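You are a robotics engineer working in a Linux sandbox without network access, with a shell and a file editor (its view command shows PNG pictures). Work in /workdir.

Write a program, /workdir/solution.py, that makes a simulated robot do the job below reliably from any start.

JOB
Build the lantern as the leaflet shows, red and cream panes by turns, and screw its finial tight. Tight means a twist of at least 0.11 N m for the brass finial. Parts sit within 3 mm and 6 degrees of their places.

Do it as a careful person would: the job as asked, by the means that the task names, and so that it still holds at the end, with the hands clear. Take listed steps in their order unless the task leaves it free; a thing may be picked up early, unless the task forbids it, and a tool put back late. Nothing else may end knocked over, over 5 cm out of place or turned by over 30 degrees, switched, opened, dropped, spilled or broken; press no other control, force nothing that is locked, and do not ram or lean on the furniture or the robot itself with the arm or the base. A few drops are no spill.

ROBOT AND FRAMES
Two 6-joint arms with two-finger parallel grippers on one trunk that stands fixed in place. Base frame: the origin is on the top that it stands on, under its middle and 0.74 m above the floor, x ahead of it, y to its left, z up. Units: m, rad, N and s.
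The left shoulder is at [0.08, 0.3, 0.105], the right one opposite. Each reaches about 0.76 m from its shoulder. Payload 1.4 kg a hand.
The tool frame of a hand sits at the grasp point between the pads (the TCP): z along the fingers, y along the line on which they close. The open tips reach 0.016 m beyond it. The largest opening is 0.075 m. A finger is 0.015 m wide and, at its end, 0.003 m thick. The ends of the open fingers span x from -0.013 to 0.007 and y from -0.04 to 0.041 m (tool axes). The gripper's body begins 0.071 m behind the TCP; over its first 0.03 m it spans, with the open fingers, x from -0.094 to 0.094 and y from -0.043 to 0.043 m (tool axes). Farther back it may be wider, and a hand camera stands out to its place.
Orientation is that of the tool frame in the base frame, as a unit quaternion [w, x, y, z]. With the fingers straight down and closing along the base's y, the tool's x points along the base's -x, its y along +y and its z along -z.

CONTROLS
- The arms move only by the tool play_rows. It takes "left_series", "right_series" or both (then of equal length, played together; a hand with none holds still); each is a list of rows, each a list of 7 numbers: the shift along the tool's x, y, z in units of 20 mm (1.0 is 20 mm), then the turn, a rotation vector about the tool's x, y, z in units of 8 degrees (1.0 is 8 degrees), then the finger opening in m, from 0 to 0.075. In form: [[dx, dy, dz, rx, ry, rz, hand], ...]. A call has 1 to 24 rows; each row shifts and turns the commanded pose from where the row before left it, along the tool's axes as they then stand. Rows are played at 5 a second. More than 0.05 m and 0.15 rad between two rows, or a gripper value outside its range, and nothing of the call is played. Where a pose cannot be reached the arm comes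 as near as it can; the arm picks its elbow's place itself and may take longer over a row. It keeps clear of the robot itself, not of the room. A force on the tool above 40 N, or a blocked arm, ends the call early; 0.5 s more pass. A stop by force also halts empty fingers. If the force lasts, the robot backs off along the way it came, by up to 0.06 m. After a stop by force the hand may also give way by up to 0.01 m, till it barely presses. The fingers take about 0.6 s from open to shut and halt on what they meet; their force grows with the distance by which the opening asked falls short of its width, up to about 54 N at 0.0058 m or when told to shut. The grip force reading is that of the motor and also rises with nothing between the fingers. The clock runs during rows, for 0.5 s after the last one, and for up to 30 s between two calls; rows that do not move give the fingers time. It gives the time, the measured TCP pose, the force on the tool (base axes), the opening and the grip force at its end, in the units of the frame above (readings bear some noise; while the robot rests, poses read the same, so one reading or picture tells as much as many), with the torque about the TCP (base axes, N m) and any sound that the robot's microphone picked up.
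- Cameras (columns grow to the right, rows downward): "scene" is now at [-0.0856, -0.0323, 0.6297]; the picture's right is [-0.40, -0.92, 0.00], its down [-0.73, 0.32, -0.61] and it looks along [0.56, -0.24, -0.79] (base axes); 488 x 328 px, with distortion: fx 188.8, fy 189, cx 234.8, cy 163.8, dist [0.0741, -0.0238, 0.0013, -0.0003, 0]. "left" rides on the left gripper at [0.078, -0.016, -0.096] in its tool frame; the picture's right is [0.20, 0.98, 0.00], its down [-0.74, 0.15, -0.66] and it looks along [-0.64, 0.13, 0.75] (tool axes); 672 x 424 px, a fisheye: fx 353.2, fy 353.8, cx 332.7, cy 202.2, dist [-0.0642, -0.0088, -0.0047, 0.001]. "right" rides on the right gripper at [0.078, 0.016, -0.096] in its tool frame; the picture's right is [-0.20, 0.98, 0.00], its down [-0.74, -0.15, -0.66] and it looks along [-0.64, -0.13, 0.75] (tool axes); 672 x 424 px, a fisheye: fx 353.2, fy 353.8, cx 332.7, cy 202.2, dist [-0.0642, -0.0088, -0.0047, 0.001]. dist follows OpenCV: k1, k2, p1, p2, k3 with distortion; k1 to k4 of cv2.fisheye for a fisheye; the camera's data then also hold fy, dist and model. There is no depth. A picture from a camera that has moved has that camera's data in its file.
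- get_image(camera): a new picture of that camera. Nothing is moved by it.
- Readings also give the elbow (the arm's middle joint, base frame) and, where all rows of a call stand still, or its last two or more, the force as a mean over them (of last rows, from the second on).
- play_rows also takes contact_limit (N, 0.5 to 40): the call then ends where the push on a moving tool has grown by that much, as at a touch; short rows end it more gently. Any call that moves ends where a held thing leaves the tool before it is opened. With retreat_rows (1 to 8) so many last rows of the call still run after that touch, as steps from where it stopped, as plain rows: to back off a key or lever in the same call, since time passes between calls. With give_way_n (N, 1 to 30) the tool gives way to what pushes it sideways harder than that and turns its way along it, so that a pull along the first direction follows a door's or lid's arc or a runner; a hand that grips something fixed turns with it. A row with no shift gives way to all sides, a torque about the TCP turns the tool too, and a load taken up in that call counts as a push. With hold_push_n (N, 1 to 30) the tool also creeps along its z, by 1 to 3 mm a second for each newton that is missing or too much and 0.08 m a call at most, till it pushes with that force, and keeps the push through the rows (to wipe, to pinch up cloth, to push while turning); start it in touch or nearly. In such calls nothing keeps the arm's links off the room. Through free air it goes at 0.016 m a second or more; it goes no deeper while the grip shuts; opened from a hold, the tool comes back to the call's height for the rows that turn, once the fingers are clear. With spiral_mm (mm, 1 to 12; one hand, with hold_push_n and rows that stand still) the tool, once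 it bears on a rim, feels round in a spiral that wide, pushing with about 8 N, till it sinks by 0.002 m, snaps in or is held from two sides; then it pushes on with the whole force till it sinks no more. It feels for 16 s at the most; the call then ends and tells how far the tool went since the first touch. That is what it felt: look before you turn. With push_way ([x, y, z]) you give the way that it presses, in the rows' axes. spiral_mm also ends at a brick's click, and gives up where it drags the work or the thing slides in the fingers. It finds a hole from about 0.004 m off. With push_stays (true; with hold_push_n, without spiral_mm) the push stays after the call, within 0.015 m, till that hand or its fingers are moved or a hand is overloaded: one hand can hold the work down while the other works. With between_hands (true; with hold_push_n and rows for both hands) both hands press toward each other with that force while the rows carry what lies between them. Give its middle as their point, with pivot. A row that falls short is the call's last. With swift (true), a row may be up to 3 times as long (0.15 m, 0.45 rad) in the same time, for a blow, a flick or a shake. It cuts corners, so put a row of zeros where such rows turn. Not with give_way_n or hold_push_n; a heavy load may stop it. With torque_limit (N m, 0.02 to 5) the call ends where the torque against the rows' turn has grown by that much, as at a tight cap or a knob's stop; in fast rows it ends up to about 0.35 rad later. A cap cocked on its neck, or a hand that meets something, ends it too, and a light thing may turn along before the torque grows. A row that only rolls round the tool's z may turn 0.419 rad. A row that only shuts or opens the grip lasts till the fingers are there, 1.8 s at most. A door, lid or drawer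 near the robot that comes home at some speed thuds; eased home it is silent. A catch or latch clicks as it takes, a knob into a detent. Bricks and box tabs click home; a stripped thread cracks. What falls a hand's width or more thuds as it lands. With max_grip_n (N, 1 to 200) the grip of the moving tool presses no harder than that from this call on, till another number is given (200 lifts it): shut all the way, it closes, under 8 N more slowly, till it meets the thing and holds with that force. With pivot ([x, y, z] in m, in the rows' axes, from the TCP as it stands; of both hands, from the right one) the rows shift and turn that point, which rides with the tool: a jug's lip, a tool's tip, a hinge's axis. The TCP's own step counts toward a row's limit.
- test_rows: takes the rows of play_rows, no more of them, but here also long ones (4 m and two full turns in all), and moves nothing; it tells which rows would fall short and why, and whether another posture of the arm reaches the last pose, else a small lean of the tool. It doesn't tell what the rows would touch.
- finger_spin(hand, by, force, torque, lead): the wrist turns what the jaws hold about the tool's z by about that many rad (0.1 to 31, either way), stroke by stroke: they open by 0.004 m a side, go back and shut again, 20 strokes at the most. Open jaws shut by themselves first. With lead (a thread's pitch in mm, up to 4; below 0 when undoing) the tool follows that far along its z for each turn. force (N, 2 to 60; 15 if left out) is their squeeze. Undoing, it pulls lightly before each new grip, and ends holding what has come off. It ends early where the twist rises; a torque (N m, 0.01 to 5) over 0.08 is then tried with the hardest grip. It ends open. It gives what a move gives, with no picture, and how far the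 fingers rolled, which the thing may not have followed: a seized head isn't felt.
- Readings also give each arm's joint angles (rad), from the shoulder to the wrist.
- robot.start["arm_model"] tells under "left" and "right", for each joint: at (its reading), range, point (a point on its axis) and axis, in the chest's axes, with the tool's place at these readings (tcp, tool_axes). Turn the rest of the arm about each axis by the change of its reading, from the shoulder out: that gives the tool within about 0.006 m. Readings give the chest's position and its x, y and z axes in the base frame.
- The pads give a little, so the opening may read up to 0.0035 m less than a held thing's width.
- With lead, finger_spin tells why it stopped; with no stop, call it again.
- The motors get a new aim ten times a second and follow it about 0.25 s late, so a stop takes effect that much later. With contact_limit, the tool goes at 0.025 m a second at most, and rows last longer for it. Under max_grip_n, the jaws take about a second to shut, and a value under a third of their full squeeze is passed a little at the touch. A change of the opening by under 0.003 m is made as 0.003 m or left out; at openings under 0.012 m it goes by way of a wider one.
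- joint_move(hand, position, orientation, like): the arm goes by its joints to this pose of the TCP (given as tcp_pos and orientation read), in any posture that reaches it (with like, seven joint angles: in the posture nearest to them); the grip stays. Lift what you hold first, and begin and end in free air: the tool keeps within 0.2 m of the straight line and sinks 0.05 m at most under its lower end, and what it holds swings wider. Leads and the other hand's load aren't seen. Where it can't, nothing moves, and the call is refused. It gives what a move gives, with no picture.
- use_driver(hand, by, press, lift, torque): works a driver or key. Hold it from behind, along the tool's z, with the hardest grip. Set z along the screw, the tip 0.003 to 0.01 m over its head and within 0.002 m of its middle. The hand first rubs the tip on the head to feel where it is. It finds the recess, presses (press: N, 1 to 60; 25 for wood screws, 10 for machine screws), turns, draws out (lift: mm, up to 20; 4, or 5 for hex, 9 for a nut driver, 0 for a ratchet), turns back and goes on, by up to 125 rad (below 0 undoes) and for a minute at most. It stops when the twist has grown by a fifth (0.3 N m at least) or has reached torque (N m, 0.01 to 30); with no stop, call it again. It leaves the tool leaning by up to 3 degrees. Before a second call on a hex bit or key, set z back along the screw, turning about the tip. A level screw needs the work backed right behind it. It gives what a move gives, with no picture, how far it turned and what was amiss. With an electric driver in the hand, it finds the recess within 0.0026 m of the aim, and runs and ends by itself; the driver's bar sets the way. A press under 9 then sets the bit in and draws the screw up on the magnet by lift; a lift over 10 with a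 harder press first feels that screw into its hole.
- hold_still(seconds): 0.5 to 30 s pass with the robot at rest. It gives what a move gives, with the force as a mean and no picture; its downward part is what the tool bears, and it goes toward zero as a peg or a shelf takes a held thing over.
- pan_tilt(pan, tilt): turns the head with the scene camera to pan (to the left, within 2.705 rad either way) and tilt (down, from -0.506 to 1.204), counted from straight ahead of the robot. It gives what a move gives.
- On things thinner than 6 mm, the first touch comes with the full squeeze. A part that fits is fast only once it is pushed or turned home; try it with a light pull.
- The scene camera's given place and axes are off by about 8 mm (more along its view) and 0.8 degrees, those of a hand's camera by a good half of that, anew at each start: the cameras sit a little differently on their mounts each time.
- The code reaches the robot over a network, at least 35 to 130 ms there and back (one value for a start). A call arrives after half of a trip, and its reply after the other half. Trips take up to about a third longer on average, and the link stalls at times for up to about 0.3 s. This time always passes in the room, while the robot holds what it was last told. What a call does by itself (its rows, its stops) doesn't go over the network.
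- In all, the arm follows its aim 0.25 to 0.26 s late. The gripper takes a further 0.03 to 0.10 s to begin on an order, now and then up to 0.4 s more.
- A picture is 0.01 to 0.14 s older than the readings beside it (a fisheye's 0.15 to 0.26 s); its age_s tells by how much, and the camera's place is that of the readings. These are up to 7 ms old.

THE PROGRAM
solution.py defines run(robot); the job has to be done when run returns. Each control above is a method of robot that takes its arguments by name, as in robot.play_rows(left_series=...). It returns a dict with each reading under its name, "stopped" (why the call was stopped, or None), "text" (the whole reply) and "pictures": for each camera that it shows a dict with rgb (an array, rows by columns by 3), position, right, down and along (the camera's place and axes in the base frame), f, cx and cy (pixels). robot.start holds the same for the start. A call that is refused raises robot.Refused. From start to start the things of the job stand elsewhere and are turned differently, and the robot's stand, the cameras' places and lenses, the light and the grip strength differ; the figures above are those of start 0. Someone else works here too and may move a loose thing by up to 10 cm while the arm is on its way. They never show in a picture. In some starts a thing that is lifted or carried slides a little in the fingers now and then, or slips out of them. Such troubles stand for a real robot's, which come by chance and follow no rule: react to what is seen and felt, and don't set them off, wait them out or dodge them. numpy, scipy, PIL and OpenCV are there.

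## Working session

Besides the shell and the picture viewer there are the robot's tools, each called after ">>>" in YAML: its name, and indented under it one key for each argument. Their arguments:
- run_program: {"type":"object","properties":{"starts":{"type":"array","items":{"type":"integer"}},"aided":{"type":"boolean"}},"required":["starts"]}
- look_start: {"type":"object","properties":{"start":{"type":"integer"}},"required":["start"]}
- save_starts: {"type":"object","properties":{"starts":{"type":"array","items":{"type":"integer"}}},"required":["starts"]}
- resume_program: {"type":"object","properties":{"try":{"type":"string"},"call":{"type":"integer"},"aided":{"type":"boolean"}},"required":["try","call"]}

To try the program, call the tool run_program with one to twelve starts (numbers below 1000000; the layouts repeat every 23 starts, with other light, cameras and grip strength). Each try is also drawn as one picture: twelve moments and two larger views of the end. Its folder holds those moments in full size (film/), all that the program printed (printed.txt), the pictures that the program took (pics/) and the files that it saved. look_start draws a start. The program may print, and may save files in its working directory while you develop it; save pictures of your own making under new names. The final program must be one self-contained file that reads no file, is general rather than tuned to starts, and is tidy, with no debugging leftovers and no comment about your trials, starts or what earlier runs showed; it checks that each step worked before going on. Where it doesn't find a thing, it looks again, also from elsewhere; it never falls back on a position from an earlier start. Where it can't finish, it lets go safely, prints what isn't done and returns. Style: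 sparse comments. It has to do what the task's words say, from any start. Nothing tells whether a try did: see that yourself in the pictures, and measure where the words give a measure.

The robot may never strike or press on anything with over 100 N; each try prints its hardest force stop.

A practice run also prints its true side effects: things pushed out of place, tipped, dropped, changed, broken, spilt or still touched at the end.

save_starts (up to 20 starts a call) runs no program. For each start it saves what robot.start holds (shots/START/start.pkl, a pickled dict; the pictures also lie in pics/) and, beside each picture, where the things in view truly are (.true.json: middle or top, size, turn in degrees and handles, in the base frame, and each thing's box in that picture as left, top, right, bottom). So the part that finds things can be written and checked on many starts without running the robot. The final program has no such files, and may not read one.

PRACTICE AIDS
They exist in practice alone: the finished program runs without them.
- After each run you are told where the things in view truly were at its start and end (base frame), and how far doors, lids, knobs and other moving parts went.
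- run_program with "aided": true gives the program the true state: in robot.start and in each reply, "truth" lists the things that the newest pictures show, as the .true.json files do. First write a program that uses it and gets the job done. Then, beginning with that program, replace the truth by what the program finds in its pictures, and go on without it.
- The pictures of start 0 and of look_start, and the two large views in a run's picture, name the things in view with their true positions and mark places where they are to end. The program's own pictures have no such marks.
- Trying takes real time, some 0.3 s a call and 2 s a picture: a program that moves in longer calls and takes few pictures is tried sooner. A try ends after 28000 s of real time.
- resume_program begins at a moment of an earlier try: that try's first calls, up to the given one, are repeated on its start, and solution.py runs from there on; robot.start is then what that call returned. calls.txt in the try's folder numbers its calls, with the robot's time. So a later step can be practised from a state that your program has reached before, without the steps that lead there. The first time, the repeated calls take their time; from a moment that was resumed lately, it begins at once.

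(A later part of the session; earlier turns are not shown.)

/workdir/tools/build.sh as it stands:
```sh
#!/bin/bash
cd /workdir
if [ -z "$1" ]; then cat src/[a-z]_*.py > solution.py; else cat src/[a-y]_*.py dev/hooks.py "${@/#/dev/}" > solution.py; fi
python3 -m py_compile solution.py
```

```bash
cd /workdir; cat src/c_models.py src/d_arm.py
```

```text
# ---------------------------------------------------------------- the parts

BASE_R, SOCKET_R, SOCKET_TOP, FLOOR, RING_TOP = 0.0919, 0.072, 0.031, 0.019, 0.028
SLOT_R, SLOT_FLOOR = SOCKET_R * np.cos(30 * DEG), 0.018
POST_LENGTH, CANDLE_TOP, FINIAL_R = 0.146, 0.0455, 0.0125
ROOF_Z, HUB_R, HUB_TOP, STUD_TOP = 0.153, 0.0148, 0.058, 0.068
PANE = np.array([0.005, 0.052, 0.132])


def socket_place(k):
    return flat(0, 0, k * 60 * DEG) @ pose((SOCKET_R, 0, FLOOR))


def slot_place(k):
    """x points outwards, through the pane."""
    return flat(0, 0, (k * 60 + 30) * DEG) @ pose((SLOT_R, 0, SLOT_FLOOR))


def corners(r, count):
    return np.array([r * bearing(2 * np.pi * k / count)[:2] for k in range(count)])


def hexagon_balls(r, z, radius):
    c = np.c_[corners(r, 6), np.full(6, z)]
    return np.vstack([strung(c[k - 1], c[k], 2 + int(r / 0.012), radius)[1:] for k in range(6)])


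def make_base():
    m = Model()
    m.balls = np.vstack([hexagon_balls(BASE_R - 0.003, 0.004, 0.004), hexagon_balls(0.079, 0.022, 0.007)])
    m.tinted = m.balls[:, :3]
    m.circle((0, 0, RING_TOP), 0.0192, TO_BRASS, 36)
    m.circle((0, 0, RING_TOP), 0.0231, -TO_BRASS, 36)
    m.prism((0, 0), BASE_R, 0, BASE_R, 0.007, 6)
    m.prism((0, 0), 0.086, 0, 0.086, FLOOR, 6)
    for k in range(6):
        c = socket_place(k)[:3, 3] * [1, 1, 0]
        m.circle(c + SOCKET_TOP * Z, 0.0040, BRIGHTER, 12)
        m.circle(c + SOCKET_TOP * Z, 0.009, ANY, 14)
        m.prism(c, 0.009, 0, 0.009, SOCKET_TOP)
        t = slot_place(k)
        top = SOCKET_TOP - SLOT_FLOOR - 0.0002
        for s in (-1, 1):
            ends = np.array([[0, -0.025, top], [0, 0.025, top]])
            m.line(*apply(t, ends + X * s * 0.003), t[:3, 0] * s, BRIGHTER, 7)
            m.line(*apply(t, ends + X * s * 0.00625), t[:3, 0] * s, ANY, 6)
            m.box((s * 0.0046 - 0.0016, -0.027, 0), (s * 0.0046 + 0.0016, 0.027, top), t)
        a, b = bearing(k * 60 * DEG), bearing((k + 1) * 60 * DEG)
        for r, z, step in ((BASE_R, 0.0008, GREENER), (BASE_R, 0.007, ANY), (0.0865, FLOOR, ANY)):
            m.line(a * r + z * Z, b * r + z * Z, t[:3, 0] - (z < 0.001) * Z, step, 8)
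    return m


# A finger in the tool's axes: z, then the x of its slanted edge and its thickness.
FINGER = np.array([[0.016, -0.005, 0.0027], [0.007, -0.0115, 0.0047], [-0.0105, -0.028, 0.008],
                   [-0.023, -0.040, 0.013], [-0.036, -0.062, 0.019], [-0.056, -0.094, 0.027],
                   [-0.066, -0.094, 0.027]])
FINGER_BACK = 0.007


def finger_corners(opening, s):
    return np.array([[[x, s * (opening / 2 + y), z] for x in (FINGER_BACK, edge) for y in (0, thick)]
                     for z, edge, thick in FINGER])


def blind_out_hand(pic, tool, opening, margin, fingers=(-1, 1)):
    """Marks the pixels that the hand itself covers."""
    parts = [np.array([[x, y, -0.06] for x in np.linspace(-0.094, 0.012, 6) for y in np.linspace(-0.07, 0.07, 9)]
                      + [[0.012, y, -0.1] for y in np.linspace(-0.07, 0.07, 9)])]
    for s in fingers:
        c = finger_corners(opening, s)
        parts += [np.vstack(pair) for pair in zip(c, c[1:])]
    pic.blind = np.zeros_like(pic.blind)
    for points in parts:
        cv2.fillConvexPoly(pic.blind, cv2.convexHull(np.rint(pic.project(apply(tool, points))).astype(np.int32)), 1)
    pic.blind = cv2.dilate(pic.blind, cv2.getStructuringElement(cv2.MORPH_ELLIPSE, (2 * margin + 1,) * 2))


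def between_fingers(pic):
    """The picture as it shows a held part, which stands in front of the far finger."""
    view = copy.copy(pic)
    blind_out_hand(view, pic.tool, pic.width, 3, (1,))
    return view


def blind_out(pic, balls, margin=3):
    uv = pic.project(balls[:, :3])
    reach = pic.f[0] * balls[:, 3] / np.linalg.norm(balls[:, :3] - pic.pose[:3, 3], axis=1) + margin
    points = (uv[:, None] + reach[:, None, None] * corners(1.0, 8)).reshape(-1, 2)
    cv2.fillConvexPoly(pic.blind, cv2.convexHull(np.rint(points).astype(np.int32)), 1)


def make_fingers(opening):
    m = Model()
    for s in (-1, 1):
        c = finger_corners(opening, s)
        for i, count in ((0, 5), (1, 8), (2, 5), (3, 5)):
            m.line(c[i, 1], c[i + 1, 1], s * Y, ANY, count)
        m.line(c[0, 0], c[0, 1], Z, ANY, 3)
        for i, count in ((0, 4), (1, 8)):
            m.line(c[i, 2], c[i + 1, 2], -s * Y, ANY, count)
    return m


def make_post():
    m = Model()
    half = [(1.75, 0), (3.85, 4), (3.85, 12), (6.3, 12)]
    m.lathe(half + [(r, 146 - z) for r, z in half[::-1]], BLUER + 0.3 * GREENER, 0.005)
    for end, s, tag in ((0.0, 1, 0), (POST_LENGTH, -1, HEAD)):
        m.circle((0, 0, end + s * 0.0174), 0.00645, -TO_BRASS, 20, tag, -s * Z)
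        m.circle((0, 0, end + s * 0.02075), 0.00645, -TO_BRASS, 20, tag, s * Z)
    m.balls = np.vstack([strung(0.018 * Z, 0.128 * Z, 14, 0.0065), strung(0.004 * Z, 0.142 * Z, 24, 0.004)])
    m.tinted = spaced(0 * Z, POST_LENGTH * Z, 30)
    return m


def make_pane(to_silk=None, proud=0.0):
    m = Model()
    x, y, z, frame, rail = PANE[0] / 2, PANE[1] / 2, PANE[2], 0.004, 0.015
    m.box((-x, -y, 0), (x, y, z))
    for s, w in itertools.product((-1, 1), repeat=2):
        end = z * (w > 0)
        m.crease((s * x, w * y, 0), (s * x, w * y, z), s * X, w * Y, GREENER, 16)
        m.crease((s * x, -y, end), (s * x, y, end), s * X, w * Z, GREENER, 10)
        m.crease((-x, s * y, end), (x, s * y, end), s * Y, w * Z, GREENER, 4)
        if to_silk is not None:
            face, inner, end = s * (x + proud), y - frame, z - frame if w > 0 else rail
            m.line((face, w * inner, rail), (face, w * inner, z - frame), -w * Y, to_silk, 16, SILK)
            m.line((face, -inner, end), (face, inner, end), -w * Z, to_silk, 10, SILK)
    m.balls = np.vstack([strung((0, w, x), (0, w, z - x), 13, x) for w in np.linspace(x - y, y - x, 6)])
    m.tinted = m.balls[(np.abs(m.balls[:, 1]) > y - frame) | (m.balls[:, 2] < rail) | (m.balls[:, 2] > z - frame), :3]
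    return m


def make_candle():
    m = Model("white")
    m.lathe([(19, 0), (19, CANDLE_TOP / MM)], ANY, 0.005)
    m.circle((0, 0, CANDLE_TOP), 0.019, -Z, 36)
    m.round(0.0043, 0.0523, 0.001, 0.066, BLUER, 4)
    m.rim(0.0043, 0.0523, (1, -0.4), (1, 0.25), BLUER, 12)
    m.prism((0, 0), 0.0035, CANDLE_TOP, 0.002, 0.066, 6)
    m.balls = np.vstack([strung((*p, 0.002), (*p, CANDLE_TOP - 0.002), 4, 0.002) for p in corners(0.017, 12)]
                        + [[0, 0, 0.06, 0.006]])
    m.tinted = m.balls[:-1, :3]
    return m


def make_roof():
    m = Model()
    under, eave = 0.013, 0.017
    ribs = [(0.024, 0.037), (0.0483, 0.0259), (0.085, 0.0187)]
    m.prism((0, 0), BASE_R, under, BASE_R, eave, 6)
    m.prism((0, 0), BASE_R - 0.001, eave, 0.0483, 0.025, 6)
    m.prism((0, 0), 0.0483, 0.025, 0.024, 0.036, 6)
    m.prism((0, 0), HUB_R, under, HUB_R, HUB_TOP, 16)
    m.prism((0, 0), 0.0017, HUB_TOP, 0.0017, STUD_TOP, 6)
    m.circle((0, 0, HUB_TOP), HUB_R, ANY, 28)
    m.circle((0, 0, 0.0361), HUB_R, BRIGHTER, 20)
    m.round(HUB_R, 0.0361, HUB_R, HUB_TOP, BRIGHTER, 5)
    m.round(0.0021, HUB_TOP, 0.0021, STUD_TOP, -TO_BRASS, 4)
    for k in range(6):
        a, b, out = bearing(k * 60 * DEG), bearing((k + 1) * 60 * DEG), bearing((k * 60 + 30) * DEG)
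        for (r0, z0), (r1, z1) in zip(ribs, ribs[1:]):
            m.rod(a * r0 + z0 * Z, a * r1 + z1 * Z, 0.00086, -TO_BRASS, 6)
        m.crease(a * BASE_R + eave * Z, b * BASE_R + eave * Z, out, Z + 0.2 * out, GREENER, 12)
        m.crease(a * BASE_R + under * Z, b * BASE_R + under * Z, out, -Z, GREENER, 12)
        m.prism(a * SOCKET_R, 0.009, 0, 0.009, under, 6)
        m.box((-0.005, -0.03, 0), (0.005, 0.03, under), shifted(slot_place(k), -Z * SLOT_FLOOR))
    m.balls = np.vstack([hexagon_balls(BASE_R - 0.002, 0.015, 0.003), hexagon_balls(SOCKET_R + 0.002, 0.007, 0.007),
                         hexagon_balls(0.05, 0.02, 0.007), hexagon_balls(0.025, 0.025, 0.012)])
    m.tinted = m.balls[:, :3]
    return m


def make_finial():
    m = Model("brass")
    profile = [(12.7, 0), (12.7, 12), (9, 12), (11.6, 17.5), (11.9, 20.5), (6, 27.5), (7.2, 31.2), (0.5, 41.5)]
    m.lathe(profile, BLUER, 0.003)
    m.circle((0, 0, 0), 0.0031, BRIGHTER, 10)
    m.balls = np.array([(*p, 0.002, 0.002) for p in corners(0.0107, 10)] + [(0, 0, 0.02, 0.012), (0, 0, 0.035, 0.006)])
    m.tinted = np.vstack([m.balls[:10, :3], spaced(0.01 * Z, 0.038 * Z, 10)])
    return m


def make_rack(half, stock):
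    m = Model()
    for model, t in stock:
        m.include(model, t)
    m.box(np.multiply(half, [-1, -1, 0]), half)
    return m


def make_pane_rack(stock):
    m = make_rack((0.128, 0.036, 0.015), stock)
    for t in PANE_PLACES:
        if all(length(gap(t, taken)[:3]) > 0.01 for _, taken in stock):
            mouth = t[:3, 3] + 0.012 * Z
            for s in (-1, 1):
                side, end = mouth + s * 0.0027 * X, mouth + s * 0.0274 * Y
                m.line(side - 0.027 * Y, side + 0.027 * Y, s * X, BRIGHTER, 8)
                m.line(end - 0.0018 * X, end + 0.0018 * X, s * Y, BRIGHTER, 4)
    return m


BASE, POST, CANDLE, ROOF, FINIAL = make_base(), make_post(), make_candle(), make_roof(), make_finial()
RED, CREAM, ANY_PANE = make_pane(REDDER, 0.0004), make_pane(GREENER), make_pane()
POST_PLACES = [pose((x, y, 0.002)) for x in (-0.023, 0.023) for y in (-0.046, 0, 0.046)]
PANE_PLACES = [pose(((k - 2.5) * 0.045, 0, 0.003)) for k in range(6)]
POST_RACK = make_rack((0.039, 0.065, 0.014), [(POST, t) for t in POST_PLACES])
PANE_RACK = make_pane_rack([(ANY_PANE, t) for t in PANE_PLACES])


# ---------------------------------------------------------------- the arm

class Trouble(Exception):
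    """A step did not come off."""


CAMERA = {"right": pose((0.0783, 0.0162, -0.0965), rot([-0.5155, -0.632, 1.6894])),
          "left": pose((0.0783, -0.0162, -0.0965), rot([-0.5994, -0.4882, 1.3036]))}

# What differs from the readings, with its usual value and its spread.
OFFSETS, MOUNT, STAND, BACKLASH, SAG = slice(0, 6), slice(6, 12), slice(12, 15), slice(15, 21), slice(21, 25)
USUAL = np.r_[np.zeros(15), np.array([0.12, 0.05, 0.02, 0.05, 0.07, 0.12, 1.3, -1.4, 4.7, 3.8]) * DEG]
SPREAD = np.r_[0.05 * DEG, [2.5 * DEG] * 5, [5 * MM] * 3, [0.7 * DEG] * 3, 2 * MM, [1.2 * DEG] * 2,
               [0.06 * DEG] * 6, [0.8 * DEG] * 4]
STIFFNESS = np.array([80.0, 80.0, 80.0, 10.0, 10.0, 10.0])
SHAKE = np.r_[[0.6 * MM] * 3, [0.14 * DEG] * 3]
OPEN = 0.075


def jacobian(side, q, point=None):
    t, points, axes = chain(side, q)
    return np.vstack([np.cross(axes, (t[:3, 3] if point is None else point) - points).T, axes.T])


def leeway(q):
    """How far motor angles stay within their ranges; a stretched elbow leaves the wrist less pitch."""
    bend = max(q[2] - 14 * DEG, 0.1)
    return min((q - JOINT_RANGE[:, 0]).min(), (JOINT_RANGE[:, 1] - q).min(), JOINT_RANGE[3, 1] - 0.028 / bend - q[3])


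class Arm:
    """One arm, with the difference between its motors' readings and its true pose."""

    def __init__(self, robot, side):
        self.robot, self.side = robot, side
        self.errors, self.origin, self.doubt = USUAL.copy(), np.eye(4), 0.04
        self.slack = np.zeros(6)
        self.q = None
        self.read(robot.start)
        self.aim = None
        self.opening, self.load, self.gains = OPEN, 0.0, np.ones(3)

    def read(self, reply):
        get = lambda name: np.array(reply[f"{self.side}_{name}"], float)
        self.pass_through(get("joint angles")[[0, 1, 3, 4, 5, 6]])
        self.reply = reply
        self.force, self.width = get("contact_force"), float(get("gripper_width"))

    def pass_through(self, q):
        if self.q is not None:
            self.slack = np.clip(self.slack - (q - self.q) / (0.15 * DEG), -1, 1)
        self.q = q

    def links(self, q, slack=0.0, errors=None, levers=None):
        errors = self.errors if errors is None else errors
        levers = jacobian(self.side, q)[2] if levers is None else levers
        return q + errors[OFFSETS] + errors[BACKLASH] * slack - np.r_[0, errors[SAG], 0] * levers

    def stand(self, errors=None):
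        z, roll, pitch = (self.errors if errors is None else errors)[STAND]
        return self.origin @ pose(Z * z, rot([roll, pitch, 0.0]))

    def tool_at(self, q, slack=0.0, errors=None, levers=None):
        return self.stand(errors) @ forward(self.side, self.links(q, slack, errors, levers))

    def mount(self, errors=None):
        return nudged(CAMERA[self.side], (self.errors if errors is None else errors)[MOUNT])

    @property
    def tool(self):
        return self.tool_at(self.q, self.slack)

    def motors(self, tool):
        """Motor angles for a true tool pose, and how far they stay within their ranges."""
        links, room = inverse(self.side, inv(self.stand()) @ tool)
        q = 2 * links - self.links(links)
        return q, min(room + 0.1, leeway(q))

    def bulk(self):
        """Boxes around the arm's links and its hand."""
        t, p, _ = chain(self.side, self.links(self.q))
        t, p, spread = self.stand() @ t, apply(self.stand(), p), self.width / 2 + 0.027
        boxes = [((-0.094, -0.045, -0.2), (0.102, 0.045, -0.06), t),
                 ((-0.094, -spread, -0.06), (0.007, spread, -0.03), t),
                 ((-0.05, 0.011 - spread, -0.03), (0.007, spread - 0.011, 0.016), t)]
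        boxes += [((-0.048, -0.048, -0.04), (0.048, 0.048, length(b - a) + 0.04), pose(a, rot(swing(Z, b - a))))
                  for a, b in zip(p[1:], p[2:5])]
        return [box_solid(np.subtract(low, self.doubt), np.add(high, self.doubt), t) for low, high, t in boxes]

    def picture(self, margin=4):
        pic = Picture(self.robot.get_image(camera=self.side)["pictures"][self.side])
        pic.q, pic.slack, pic.width = self.q, self.slack, self.width
        pic.balance(self.gains)
        self.place(pic, margin)
        return pic

    def place(self, pic, margin=4):
        pic.tool = self.tool_at(pic.q, pic.slack)
        pic.pose = pic.tool @ self.mount()
        blind_out_hand(pic, pic.tool, pic.width, margin)

    def friction(self, q):
        """How far each command lies from its joint at ease, and how far beyond that it must go to move it."""
        levers = jacobian(self.side, q)[2]
        return (levers * (np.array([0, 0.5, 0.9, 0, 3.7, 0]) * DEG + self.load / STIFFNESS),
                np.maximum([0.36, 0.35, 0.95, 0.8, 0.66, 0.8], np.abs(levers) * [0, 3.7, 0, 7.5, 0, 0]) * DEG)

    def sync(self):
        """Makes the commanded pose known again."""
        q = np.clip(self.q + self.friction(self.q)[0], JOINT_RANGE[:, 0] + 0.01, JOINT_RANGE[:, 1] - 0.01)
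        t = forward(self.side, q)
        x, y, z, w = Rotation.from_matrix(t[:3, :3]).as_quat()
        self.read(self.robot.joint_move(hand=self.side, position=t[:3, 3].tolist(), orientation=[w, x, y, z],
                                        like=np.insert(q, 2, 0.0).tolist()))
        self.aim = q

    def play(self, aims, pace=1.0, rest=3, **options):
        """Leads the command through motor angles, in rows as long as the pace allows."""
        if self.aim is None:
            self.sync()
        rows, q, last = [], self.aim, forward(self.side, self.aim)
        for aim in aims:
            aim = np.clip(aim, JOINT_RANGE[:, 0] + 0.002, JOINT_RANGE[:, 1] - 0.002)
            marks = [forward(self.side, q + (aim - q) * k / 4) for k in range(5)]
            steps = np.array([gap(a, b) for a, b in zip(marks, marks[1:])]) * 4
            count = int(np.ceil(max(np.linalg.norm(steps[:, :3], axis=1).max() / 0.04,
                                    np.linalg.norm(steps[:, 3:], axis=1).max() / 0.135, 1e-6) / pace))
            for k in range(count):
                t = forward(self.side, q + (aim - q) * (k + 1) / count)
                d = gap(last, t)
                rows.append([*(d[:3] / 0.02), *(d[3:] / (8 * DEG)), self.opening])
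                last = t
            q = aim
        rows += [[0.0] * 6 + [self.opening]] * rest
        self.aim = q
        for k in range(0, len(rows), 24):
            series = {f"{self.side}_series": [[float(v) for v in row] for row in rows[k:k + 24]]}
            self.read(self.robot.play_rows(**series, **options))
            if self.reply["stopped"] or "out of reach" in self.reply["text"]:
                self.aim = None
                return False
        return True

    def lead(self, path):
        """Commands that make the sticky joints follow motor angles."""
        aims, last, side = [], self.q, np.zeros(6)
        for q in path:
            moves = np.abs(q - last) > 0.08 * DEG
            side = np.where(moves, np.sign(q - last), side)
            last = np.where(moves, q, last)
            ease, band = self.friction(q)
            aims.append(q + ease + side * band)
        return aims

    def follow(self, path, pace=1.0, **options):
        if self.aim is None:
            self.sync()
        aims = self.lead(path)
        for q in path[:-1]:
            self.pass_through(q)
        return self.play(aims, pace, **options)

    def slide(self, tool, step=0.01, **options):
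        """Goes to a tool pose in a straight line."""
        return self.follow([self.motors(t)[0] for t in between(self.tool, tool, step)], **options)

    def inch(self, step):
        """Urges some joints on by a little, and leaves the others at ease."""
        if self.aim is None:
            self.sync()
        ease, band = self.friction(self.q)
        way = np.sign(step)
        lag = np.maximum((self.aim - self.q - ease) * way, 0.72 * band)
        return self.play([self.q + ease + way * (lag + 0.05 * DEG) + 0.7 * step], rest=0)

    def settle(self, tool, near=0.25 * DEG, tries=8):
        """Brings each joint near its angle for a tool pose."""
        goal = inverse(self.side, inv(self.stand()) @ tool)[0]
        for _ in range(tries):
            miss = goal - self.links(self.q, self.slack)
            miss[np.abs(miss) < near * np.array([0.6, 1.4, 1.6, 1, 1, 1])] = 0
            if not miss.any() or not self.inch(miss):
                return

    def arc(self, place):
        """The way that the shoulder alone moves a place, for each metre of height."""
        way = jacobian(self.side, self.q, place)[:3, 1]
        return way / min(way[2], -0.08) * [1, 1, 0] + Z

    def steer(self, tip, goal, near, tries=14):
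        """Brings a point of the tool near a goal: across the fingers, along them, and in height."""
        across = unit(self.tool[:3, 1] * [1, 1, 0])
        axes = np.array([across, np.cross(Z, across)])
        axes = np.vstack([axes - np.outer(axes @ self.arc(goal), Z), Z]) / np.asarray(near)[:, None]
        joints, last, before = [0, 1, 3], 0.0, self.tool
        for _ in range(tries):
            if length(gap(before, self.tool)[3:]) > 2.8 * DEG:
                raise Trouble("something is in the hand's way")
            place = apply(self.tool, tip)
            miss = axes @ (goal - place)
            if max(length(miss[:2]), abs(miss[2])) < 1:
                return True
            levers = axes @ jacobian(self.side, self.q, place)[:3]
            if last * np.linalg.solve(levers[:, joints], miss)[2] < 0:
                joints[2] = 5 - joints[2]
            wanted = np.linalg.solve(levers[:, joints], miss)
            step = np.zeros(6)
            step[joints] = wanted * (np.linalg.norm(levers[:, joints] * wanted, axis=0) > 0.55)
            last = step[joints[2]] or last
            if not self.inch(step):
                break
        return False

    def lower(self, tip, height):
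        """Lets a point of the tool down lightly by the shoulder alone; false where something bears it first."""
        stalls = 0
        while apply(self.tool, tip)[2] > height:
            before = apply(self.tool, tip)[2]
            ease, band = self.friction(self.q)
            ease[1] += 1.45 * band[1] + (0.15 + 0.2 * stalls) * DEG
            moved = self.play([self.q + ease], rest=0) and before - apply(self.tool, tip)[2] > 0.0004
            stalls = 0 if moved else stalls + 1
            if stalls == 4 or stalls >= 2 and self.force[2] > 2.2:
                return False
        return True

    def relax(self):
        self.play([self.q + self.friction(self.q)[0]], rest=0)

    def grip(self, opening, **options):
        self.opening = opening
        self.play([], **options)
        return self.width


def between(a, b, step):
    d = gap(a, b)
    count = int(np.ceil(max(length(d[:3]), 0.15 * length(d[3:]), 1e-6) / step))
    return [nudged(a, d * (k + 1) / count) for k in range(count)]


def calibrate(arm, sightings, fingers):
    """Fits the arm's errors to lists of (picture, fit), one for each thing that lies flat on the table."""
    sights = [(k, p, jacobian(arm.side, p.q)[2], inv(p.pose) @ same_turn(f.pose, seen[0][1].pose),
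               np.linalg.inv(np.linalg.cholesky(np.linalg.inv(f.info / 4 + np.eye(6)) + np.diag(SHAKE ** 2))))
              for k, seen in enumerate(sightings) for p, f in seen]
    count = len(USUAL)

    def misses(x):
        errors, places = x[:count], [flat(*v) for v in x[count:].reshape(-1, 3)]
        mount = arm.mount(errors)
        rows = [weight @ gap(inv(arm.tool_at(p.q, p.slack, errors, levers) @ mount) @ places[k], seen)
                for k, p, levers, seen, weight in sights]
        rows = [r / (1 + r @ r / 16) ** 0.25 for r in rows]
        rows += [gap(mount, seen) / np.r_[[1.0 * MM] * 3, [0.6 * DEG] * 3] for seen in fingers]
        return np.concatenate(rows + [(errors - USUAL) / SPREAD])

    places = [np.r_[seen[0][1].pose[:2, 3], heading(seen[0][1].pose[:3, 0])] for seen in sightings]
    x = least_squares(misses, np.concatenate([arm.errors] + places), ftol=1e-3,
                      x_scale=np.r_[SPREAD, np.full(3 * len(places), 0.02)]).x
    arm.errors, arm.doubt = x[:count], 0.0
    return [flat(*v) for v in x[count:].reshape(-1, 3)]
```

```bash
cd /workdir; cat src/e_find.py
```

```text
# ---------------------------------------------------------------- finding the parts

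def table_colour(pics):
    points = np.array([(x, y, 0) for x in np.arange(0.1, 0.45, 0.01) for y in np.arange(-0.5, 0.1, 0.01)])
    return np.median(np.vstack([pic.sample(uv)[pic.usable(uv)] for pic in pics for uv in [pic.project(points)]]), 0)


def spot_base(pic):
    """Finds the base by the wood inside its ring, in a picture whose pose may be degrees off."""
    eye, best = pic.pose[:3, 3], None
    _, _, stats, centres = cv2.connectedComponentsWithStats(
        ((pic.tint("wood") > 0.9) & (pic.blind == 0)).astype(np.uint8), connectivity=4)
    for centre, (_, _, w, h, area) in zip(centres[1:], stats[1:]):
        p = pic.on_level(centre, RING_TOP)
        size = max(w, h) / pic.f[0] * length(p - eye)
        if not 0.027 < size < 0.052 or area < 0.65 * w * h or min(w, h) < 12:
            continue
        poses = [flat(0, 0, yaw) @ pose(-Z * RING_TOP) for yaw in np.arange(0, 60, 3) * DEG]
        poses = [shifted(t, eye + (p - eye) * k) for k in np.arange(0.85, 1.16, 0.025) for t in poses]
        scores = np.concatenate([sweep(pic, BASE, poses[k::20], 3.0) for k in range(20)])
        k = int(scores.argmax())
        guess = poses[k % 13 * 20 + k // 13]
        f = fit(pic, BASE, guess, [0.012] * 3 + [0.06] * 3, (8, 6, 5, 4, 3, 3, 2, 2, 1.5))
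        if f.seen > 150 and f.match > 0.6 and (best is None or f.match > best.match):
            best = f
    return best


def same_turn(t, like, period=60 * DEG):
    """The pose of a symmetric part, numbered the way that is nearest to another."""
    d = heading((inv(like) @ t)[:3, 0])
    return t @ flat(0, 0, wrap(d, period) - d)


def camera_on_hand(side, pics):
    """The camera's pose in the tool's axes, as the fingers in pictures of the open hand show it."""
    views = []
    for pic in pics:
        view = copy.copy(pic)
        view.pose, view.blind = CAMERA[side], np.zeros_like(pic.blind)
        views.append(view)
    model = make_fingers(pics[0].width)
    steps = np.arange(-15, 15.1, 1.5) * MM
    poses = [pose(CAMERA[side][:3, :3] @ (a, b, c)) for a in steps for b in steps for c in (-0.01, 0, 0.01)]
    start = poses[int(sum(sweep(v, model, poses, 3.0, around=np.eye(4)) for v in views).argmax())]
    f = fit(views, model, np.eye(4), [0.006] * 3 + [0.012] * 3, (8, 6, 5, 4, 3, 2, 2), start=start)
    return [inv(f.pose) @ CAMERA[side]] if f.match > 0.4 else []


class TableMap:
    """What pictures say about the materials at each place over the table."""
    STEP, LOW, SIZE = 0.003, np.array([-0.08, -0.8]), (260, 370)

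    def __init__(self, pics, doubt=0.5):
        self.pics, self.doubt, self.levels = pics, doubt, {}
        self.grid = np.stack(np.meshgrid(*map(np.arange, self.SIZE), indexing="ij"), -1) * self.STEP + self.LOW

    def level(self, tint, z):
        if (tint, z) not in self.levels:
            points = np.dstack([self.grid, np.full(self.SIZE, z)]).astype(np.float32)
            total, weight = np.zeros(self.SIZE), np.full(self.SIZE, float(self.doubt))
            for pic in self.pics:
                uv = pic.project(points)
                w = pic.usable(uv) / (((points - pic.pose[:3, 3]) ** 2).sum(-1) + 0.02)
                total += w * pic.sample(uv, pic.tint(tint))
                weight += w
            self.levels[tint, z] = (total / weight).astype(np.float32)
        return self.levels[tint, z]

    def mean(self, image, offsets):
        """At each place, the image's mean over points that lie so far from it."""
        cells = np.rint(np.asarray(offsets)[:, :2] / self.STEP).astype(int)
        reach = np.abs(cells).max()
        kernel = np.zeros((2 * reach + 1,) * 2, np.float32)
        np.add.at(kernel, tuple((cells + reach).T), 1 / len(cells))
        return cv2.filter2D(image, -1, kernel, borderType=cv2.BORDER_CONSTANT)

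    def spot(self, tint, z, inner, outer):
        image = self.level(tint, z)
        return self.mean(image, hoops(0, inner)) - self.mean(image, hoops(outer, outer + 0.012))

    def peaks(self, score, count, spacing, taken=(), least=0.1):
        score = np.where(np.linalg.norm(self.grid - shoulder("right")[:2], axis=-1) < 0.6, score, -1)
        for place, radius in taken:
            score[np.linalg.norm(self.grid - place[:2], axis=-1) < radius] = -1
        for _ in range(count):
            cell = np.unravel_index(score.argmax(), score.shape)
            if score[cell] < least:
                return
            yield self.grid[cell], cell
            score[np.linalg.norm(self.grid - self.grid[cell], axis=-1) < spacing] = -1

    def pattern(self, layers, count):
        """The best flat poses for (image, points, weight) layers that are the same after a half turn."""
        yaws = np.arange(-90, 90, 3) * DEG
        scores = np.array([sum(w * self.mean(image, points @ rot(Z * yaw)[:2, :2].T) for image, points, w in layers)
                           for yaw in yaws])
        return [flat(*p, yaws[scores[(slice(None),) + cell].argmax()])
                for p, cell in self.peaks(scores.max(0), count, 0.02)]


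def hoops(inner, outer):
    return np.array([r * bearing(a)[:2] for r in np.linspace(inner, outer, 5)
                     for a in np.linspace(0, 2 * np.pi, 1 + int(r / 0.0006), endpoint=False)])


def clearest(pics, model, t, others, count):
    merit = [len(outline(p, model, t, others)) / (0.15 + length(p.pose[:3, 3] - t[:3, 3])) for p in pics]
    return [pics[k] for k in np.argsort(merit)[::-1][:count] if merit[k] > 0]


def confirm(pics, model, guesses, spread, others=(), least=40, views=3, reach=2):
    """Fits a model in the clearest pictures, each from the best of some guesses; the best fit comes first."""
    found, steps = [], np.arange(-reach, reach + 1) * 0.0027
    shifts = np.array([pose((x, y, 0)) for x in steps for y in steps])
    for pic in clearest(pics, model, guesses[0], others, views):
        scores = [sweep(pic, model, shifts @ t, 2.5, others) for t in guesses]
        k, n = np.unravel_index(np.argmax(scores), np.shape(scores))
        f = fit(pic, model, shifts[n] @ guesses[k], spread, (5, 4, 3, 3, 2, 2, 1.5), others)
        if f.seen >= least:
            found.append((pic, f))
    return sorted(found, key=lambda s: -s[1].match * min(1.0, s[1].seen / (2.0 * least)))


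def best_of(candidates, enough, least, views=2):
    """The first candidate that surely fits, or else the one that fits best."""
    best, most = None, least
    for found in candidates:
        merit = np.mean([f.match for _, f in found[:views]] + [least] * (len(found) < views))
        if found and merit > most:
            best, most = found[0][1].pose, merit
        if most > enough:
            break
    return best


ON_TABLE = np.r_[8 * MM, 8 * MM, 2 * MM, 0.5 * DEG, 0.5 * DEG, 5 * DEG]
ON_ITS_SIDE = np.r_[2 * MM, 8 * MM, 8 * MM, 12 * DEG, 1.5 * DEG, 1 * DEG]
SLID = np.r_[4 * MM, 0.2 * MM, 5 * MM, 0.1 * DEG, 6 * DEG, 0.1 * DEG]


def find_hexagon(table, model, others, taken):
    score = table.spot("wood", 0.02, 0.072, 0.105)
    return best_of((confirm(table.pics, model, [flat(*p, yaw * DEG) for yaw in range(0, 60, 4)], ON_TABLE, others, 100)
                    for p, _ in table.peaks(score, 6, 0.015, taken, 0.3)), 0.65, 0.4)


def find_candle(table, others, taken):
    score = table.spot("white", CANDLE_TOP, 0.017, 0.026) + table.spot("brass", 0.054, 0.004, 0.01)
    return best_of((confirm(table.pics, CANDLE, [flat(*p)], ON_TABLE, others, 35, reach=3)
                    for p, _ in table.peaks(score, 8, 0.02, taken)), 0.75, 0.55)


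def lying(model, place, yaw):
    """The pose of a part on its side; its x points down."""
    height = (model.balls[:, 0] + model.balls[:, 3]).max()
    return flat(*place[:2], yaw, height) @ pose(r=rot(Y * 90 * DEG)) @ pose(-model.middle)


def find_finial(table, others, taken):
    def poses(p):
        yield [lying(FINIAL, p, yaw * DEG) @ pose(Z * 0.004) for yaw in range(0, 360, 15)], ON_ITS_SIDE
        yield [flat(*p)], ON_TABLE

    score = table.spot("brass", 0.013, 0.009, 0.027)
    return best_of((confirm(table.pics, FINIAL, guesses, spread, others, 22, reach=5)
                    for p, _ in table.peaks(score, 10, 0.025, taken) for guesses, spread in poses(p)), 0.8, 0.62)


def find_post_rack(table):
    wood = sum(table.level("wood", z) for z in (0.06, 0.09, 0.12)) / 3
    layers = [(wood, np.vstack([t[:2, 3] + hoops(inner, outer) for t in POST_PLACES]), weight)
              for inner, outer, weight in ((0, 0.004, 1), (0.014, 0.022, -1))]
    return best_of((confirm(table.pics, POST_RACK, [t], ON_TABLE, (), 100) for t in table.pattern(layers, 4)), 0.6, 0.4)


def find_pane_rack(table):
    def bars(dx, ys):
        return np.array([t[:2, 3] + (x, y) for t in PANE_PLACES for x in dx for y in ys])

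    across = np.linspace(-0.024, 0.024, 17)
    wood, top = sum(table.level("wood", z) for z in (0.06, 0.09, 0.12)) / 3, table.level("wood", 0.132)
    layers = [(wood, bars([0], [-0.024, 0.024]), 1), (top, bars([0], across), 1),
              (top, bars([-0.02, 0.02], across), -1), (wood, bars([0], [-0.038, 0.038]), -1)]
    fits = [confirm(table.pics, PANE_RACK, [t], ON_TABLE, (), 100, 5) for t in table.pattern(layers, 1)]
    rack = best_of(fits, 1.0, 0.3)
    if rack is None:
        return None

    def stands(k):
        poses = [rack @ PANE_PLACES[0] @ pose(X * 0.045 * k, rot(Y * a * DEG)) for a in range(-4, 5)]
        return sum(sweep(pic, ANY_PANE, poses, 2.5) for pic in table.pics).max()

    # The row fits nearly as well when it is off by one pane.
    return rack @ pose(X * 0.045 * (np.convolve([stands(k) for k in range(-1, 7)], np.ones(6), "valid").argmax() - 1))


def lying_strays(table, model):
    """Rough poses of a part that lies flat, on the table or on a rack."""
    t = lying(model, np.zeros(2), 0)
    balls = moved_balls(model.balls, t)
    box = ((np.abs(balls[:, :2]) + balls[:, 3:]).max(0) + 0.008) * np.array([[1, 1], [-1, 1], [-1, -1], [1, -1]])
    around = np.vstack([spaced(a, b, int(length(a - b) / 0.003)) for a, b in zip(box, np.roll(box, 1, 0))])
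    return [shifted(place @ t, Z * z) for z in (0.0, 0.015) for image in [table.level(model.tint, t[2, 3] + z)]
            for place in table.pattern([(image, apply(t, model.tinted)[:, :2], 1), (image, around, -1)], 2)]


def leaning_strays(table, model, near):
    """Rough poses of a part that stands or leans in any way, the likeliest first."""
    cell = np.array([table.STEP, table.STEP, 0.005])
    first, heights = np.r_[table.LOW, cell[2] / 2], np.arange(cell[2] / 2, 0.16, cell[2])
    volume = np.dstack([table.level(model.tint, z) for z in heights])
    blurred = functools.lru_cache(None)(lambda size: gaussian_filter(volume, size * MM / cell, mode="nearest"))
    contrast = functools.lru_cache(None)(lambda blur: blurred(blur - 1.5) - 0.7 * blurred(20))

    def score(poses, blur, _):
        points = model.tinted @ poses[:, :3, :3].transpose(0, 2, 1) + poses[:, None, :3, 3]
        values = map_coordinates(contrast(blur), np.moveaxis((points - first) / cell, -1, 0), order=1, mode="nearest")
        z = points[..., 2]
        return 3 * (values - 60 * np.abs(z - z.clip(heights[0], heights[-1]))).mean(1) - 6 * z.min(1)

    options, covered = [], np.full((1, 3), np.inf)
    far, low = 0.5 * np.linalg.norm(table.grid - near[:2], axis=-1), contrast(5) - 1.5 * heights
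    for p, at in table.peaks(low.max(2) - far, 30, 0.025, least=-1):
        t = pose(np.r_[p, heights[low[at].argmax()]] - model.middle)
        if len(options) < 12 and (len(options) < 2 or np.linalg.norm(covered[:, :2] - p, axis=1).min() > 0.012):
            for wide in (1.0, 0.3):
                t = narrow_down(score, t, pose(apply(t, model.middle)), np.repeat([0.03, 1.6], 3) * wide, 8000)[0]
            options.append((score(t[None], 2.5, None)[0] / 3 - far[at], t))
            covered = np.vstack([covered, apply(t, model.balls[:, :3])])
    return [t for _, t in sorted(options, key=lambda o: -o[0])]


def strays(pics, model, known, near):
    """Rough poses of a part, from its tint where the known balls don't account for it."""
    views, distinct = [copy.copy(pic) for pic in pics], []
    for view in views:
        view.blind = view.blind.copy()
        for balls in known:
            blind_out(view, balls, 2)
    table = TableMap(views, 15)
    for t in lying_strays(table, model) + leaning_strays(table, model, near):
        if all(length(apply(t - other, model.middle)) > 0.008 for other in distinct):
            distinct.append(t)
    return distinct[:9]


def at_rest(model, t):
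    """The pose on the table that is most like another, upright or lying."""
    middle = apply(t, model.middle)
    return flat(*middle[:2], heading(t[:3, 0])) if abs(t[2, 2]) > 0.8 else lying(model, middle, heading(t[:3, 2]))


def refine(pics, model, t, others):
    """The match and the pose of a model whose rough pose may be off in any way, from several pictures at once."""
    def score(poses, blur, best):
        return sum((sweep(pic, model, poses, 0.6 * blur, others, best) for pic in pics), np.zeros(len(poses)))

    pics, options = clearest(pics, model, t, others, 5), []
    starts = (t, np.repeat([4 * MM, 4 * DEG], 3), 0.0), (at_rest(model, t), ON_TABLE * 0.6, 0.05)
    for rough, deviations, bonus in starts:
        frame = pose(apply(rough, model.middle))
        for guess in (rough, rough @ upended(model)):
            guess = narrow_down(score, guess, frame, deviations, 600)[0]
            root = spread_at(frame, deviations / 2, guess)
            best = fit(pics, model, guess, root @ root.T, (4, 3, 2, 2, 1.5), others).pose
            root = spread_at(frame, 1.5 * SHAKE, best)
            fits = [fit(pic, model, best, root @ root.T, (3, 2, 2, 1.5), others) for pic in pics]
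            match = sum(f.match * f.seen for f in fits) / (sum(f.seen for f in fits) + 25)
            if model is CANDLE:
                match += 0.4 * flame_seen(pics, best) - 0.1
            options.append((match + bonus + 0.03 * best[2, 2], best))
    return max(options, key=lambda o: o[0])


def flame_seen(pics, t):
    """Only its flame tells the candle's ends apart."""
    points, body = apply(t, spaced(0.05 * Z, 0.06 * Z, 5)), [moved_solid(CANDLE.solids[0], t)]
    tints = [pic.sample(uv, pic.tint("brass"))[pic.usable(uv) & ~hidden(points, pic.pose[:3, 3], body)]
             for pic in pics for uv in [pic.project(points)]]
    return sum(map(sum, tints)) / (sum(map(len, tints)) + 1)


def upended(model):
    return turned(np.eye(4), Y * np.pi, model.middle)


def redness(pics, t, others):
    """How much of a pane's silk looks red."""
    shares = []
    for pic in pics:
        eye = apply(inv(t), pic.pose[:3, 3])
        points = apply(t, [[np.sign(eye[0]) * PANE[0] / 2, y, z] for y in (-0.012, 0, 0.012)
                           for z in np.linspace(0.03, 0.12, 10)])
        uv = pic.project(points)
        ok = pic.usable(uv) & ~hidden(points, pic.pose[:3, 3], others, 0.004)
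        if abs(eye[0]) > 0.2 * length(eye - 0.1 * Z):
            shares += list(pic.sample(uv, pic.tint("red"))[ok])
    return float(np.mean(shares)) if len(shares) > 5 else np.nan


def near_edge(pic, t):
    """The way from a pane's middle to its edge on the camera's side, in its own axes."""
    return Y * np.sign(apply(inv(t), pic.pose[:3, 3])[1])


def foot_shift(pic, t):
    """How far towards the camera a held pane's foot is seen against the table, or None."""
    steps, near = np.arange(-0.016, 0.016, 0.00025), near_edge(pic, t)
    uv = pic.project(apply(t, [[near * (PANE[1] / 2 + u) + X * x * MM for x in range(-2, 3)] for u in steps]))
    uv = uv[:np.r_[pic.usable(uv, 1).all(1), False].argmin()]
    if len(uv) < 3:
        return None
    runs = np.flatnonzero(np.diff(np.r_[False, pic.sample(uv, pic.tint("wood")).max(1) > 0.2, False])).reshape(-1, 2)
    end = runs[np.diff(runs).argmax(), 1] if len(runs) else 0
    if end == len(uv):
        return None
    first = max(end - 6, 0)
    return steps[first + np.gradient(pic.sample(uv)[..., 1].min(1))[first:first + 14].argmax()]


def pane_has_slid(pic, t):
    """The camera sees a held pane edge on, so only the ends of its near edge tell."""
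    edge, drops = near_edge(pic, t) * PANE[1] / 2, np.arange(-0.003, 0.012, 0.0002)
    uv = pic.project(apply(t, [[edge + (x, 0, PANE[2] - d) for x in (-MM, 0, MM)] for d in drops]))
    tones = np.log(pic.sample(uv).mean(1) + 8)
    steps = np.linalg.norm(tones[6:] - tones[:-6], axis=1) * pic.usable(uv[:-6]).all(1)
    if steps.max() > 0.4 and drops[steps.argmax() + 3] > 0.003:
        return True
    shift = foot_shift(pic, t)
    return bool(pic.usable(pic.project(apply(t, edge)), 5)) if shift is None else abs(shift) > 0.0024


def knocked(pics, post, others):
    """The pose of a post whose head isn't seen over its socket, or else None."""
    leans = np.array([(a, b, 0) for a in range(-11, 12) for b in range(-11, 12)]) * DEG
    poses = np.array([post @ turned(np.eye(4), v, 0.012 * Z) for v in leans])
    scores = [s for s in (sweep(pic, POST, poses, 3.0, others, post, HEAD) for pic in pics) if s.any()]
    if not scores:
        return None
    score = np.mean(scores, 0) - 0.5 * np.linalg.norm(leans, axis=1)
    return None if score.max() > 0.08 and length(leans[score.argmax()]) < 2.5 * DEG else poses[score.argmax()]
```

```bash
cd /workdir; tools/build.sh; cmp solution.py /tmp/final_052.py && echo same; cat runs/054_start55/calls.txt | head -5; ls runs/054_start55 | head -30
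```

```text
same
1 0.8 s joint_move
2 2.6 s play_rows
3 4.4 s play_rows
4 5.2 s joint_move
5 9.3 s play_rows
calls.txt
film
film.png
log.pkl
pics
printed.txt
rec.pkl
solution.py
state_c1066.pkl
state_c174.pkl
state_c203.pkl
state_c248.pkl
state_c286.pkl
state_c327.pkl
state_c359.pkl
state_c393.pkl
state_c42.pkl
state_c428.pkl
state_c468.pkl
state_c507.pkl
state_c54.pkl
state_c551.pkl
state_c593.pkl
state_c642.pkl
state_c689.pkl
state_c728.pkl
state_c767.pkl
state_c789.pkl
state_c843.pkl
state_c90.pkl
```

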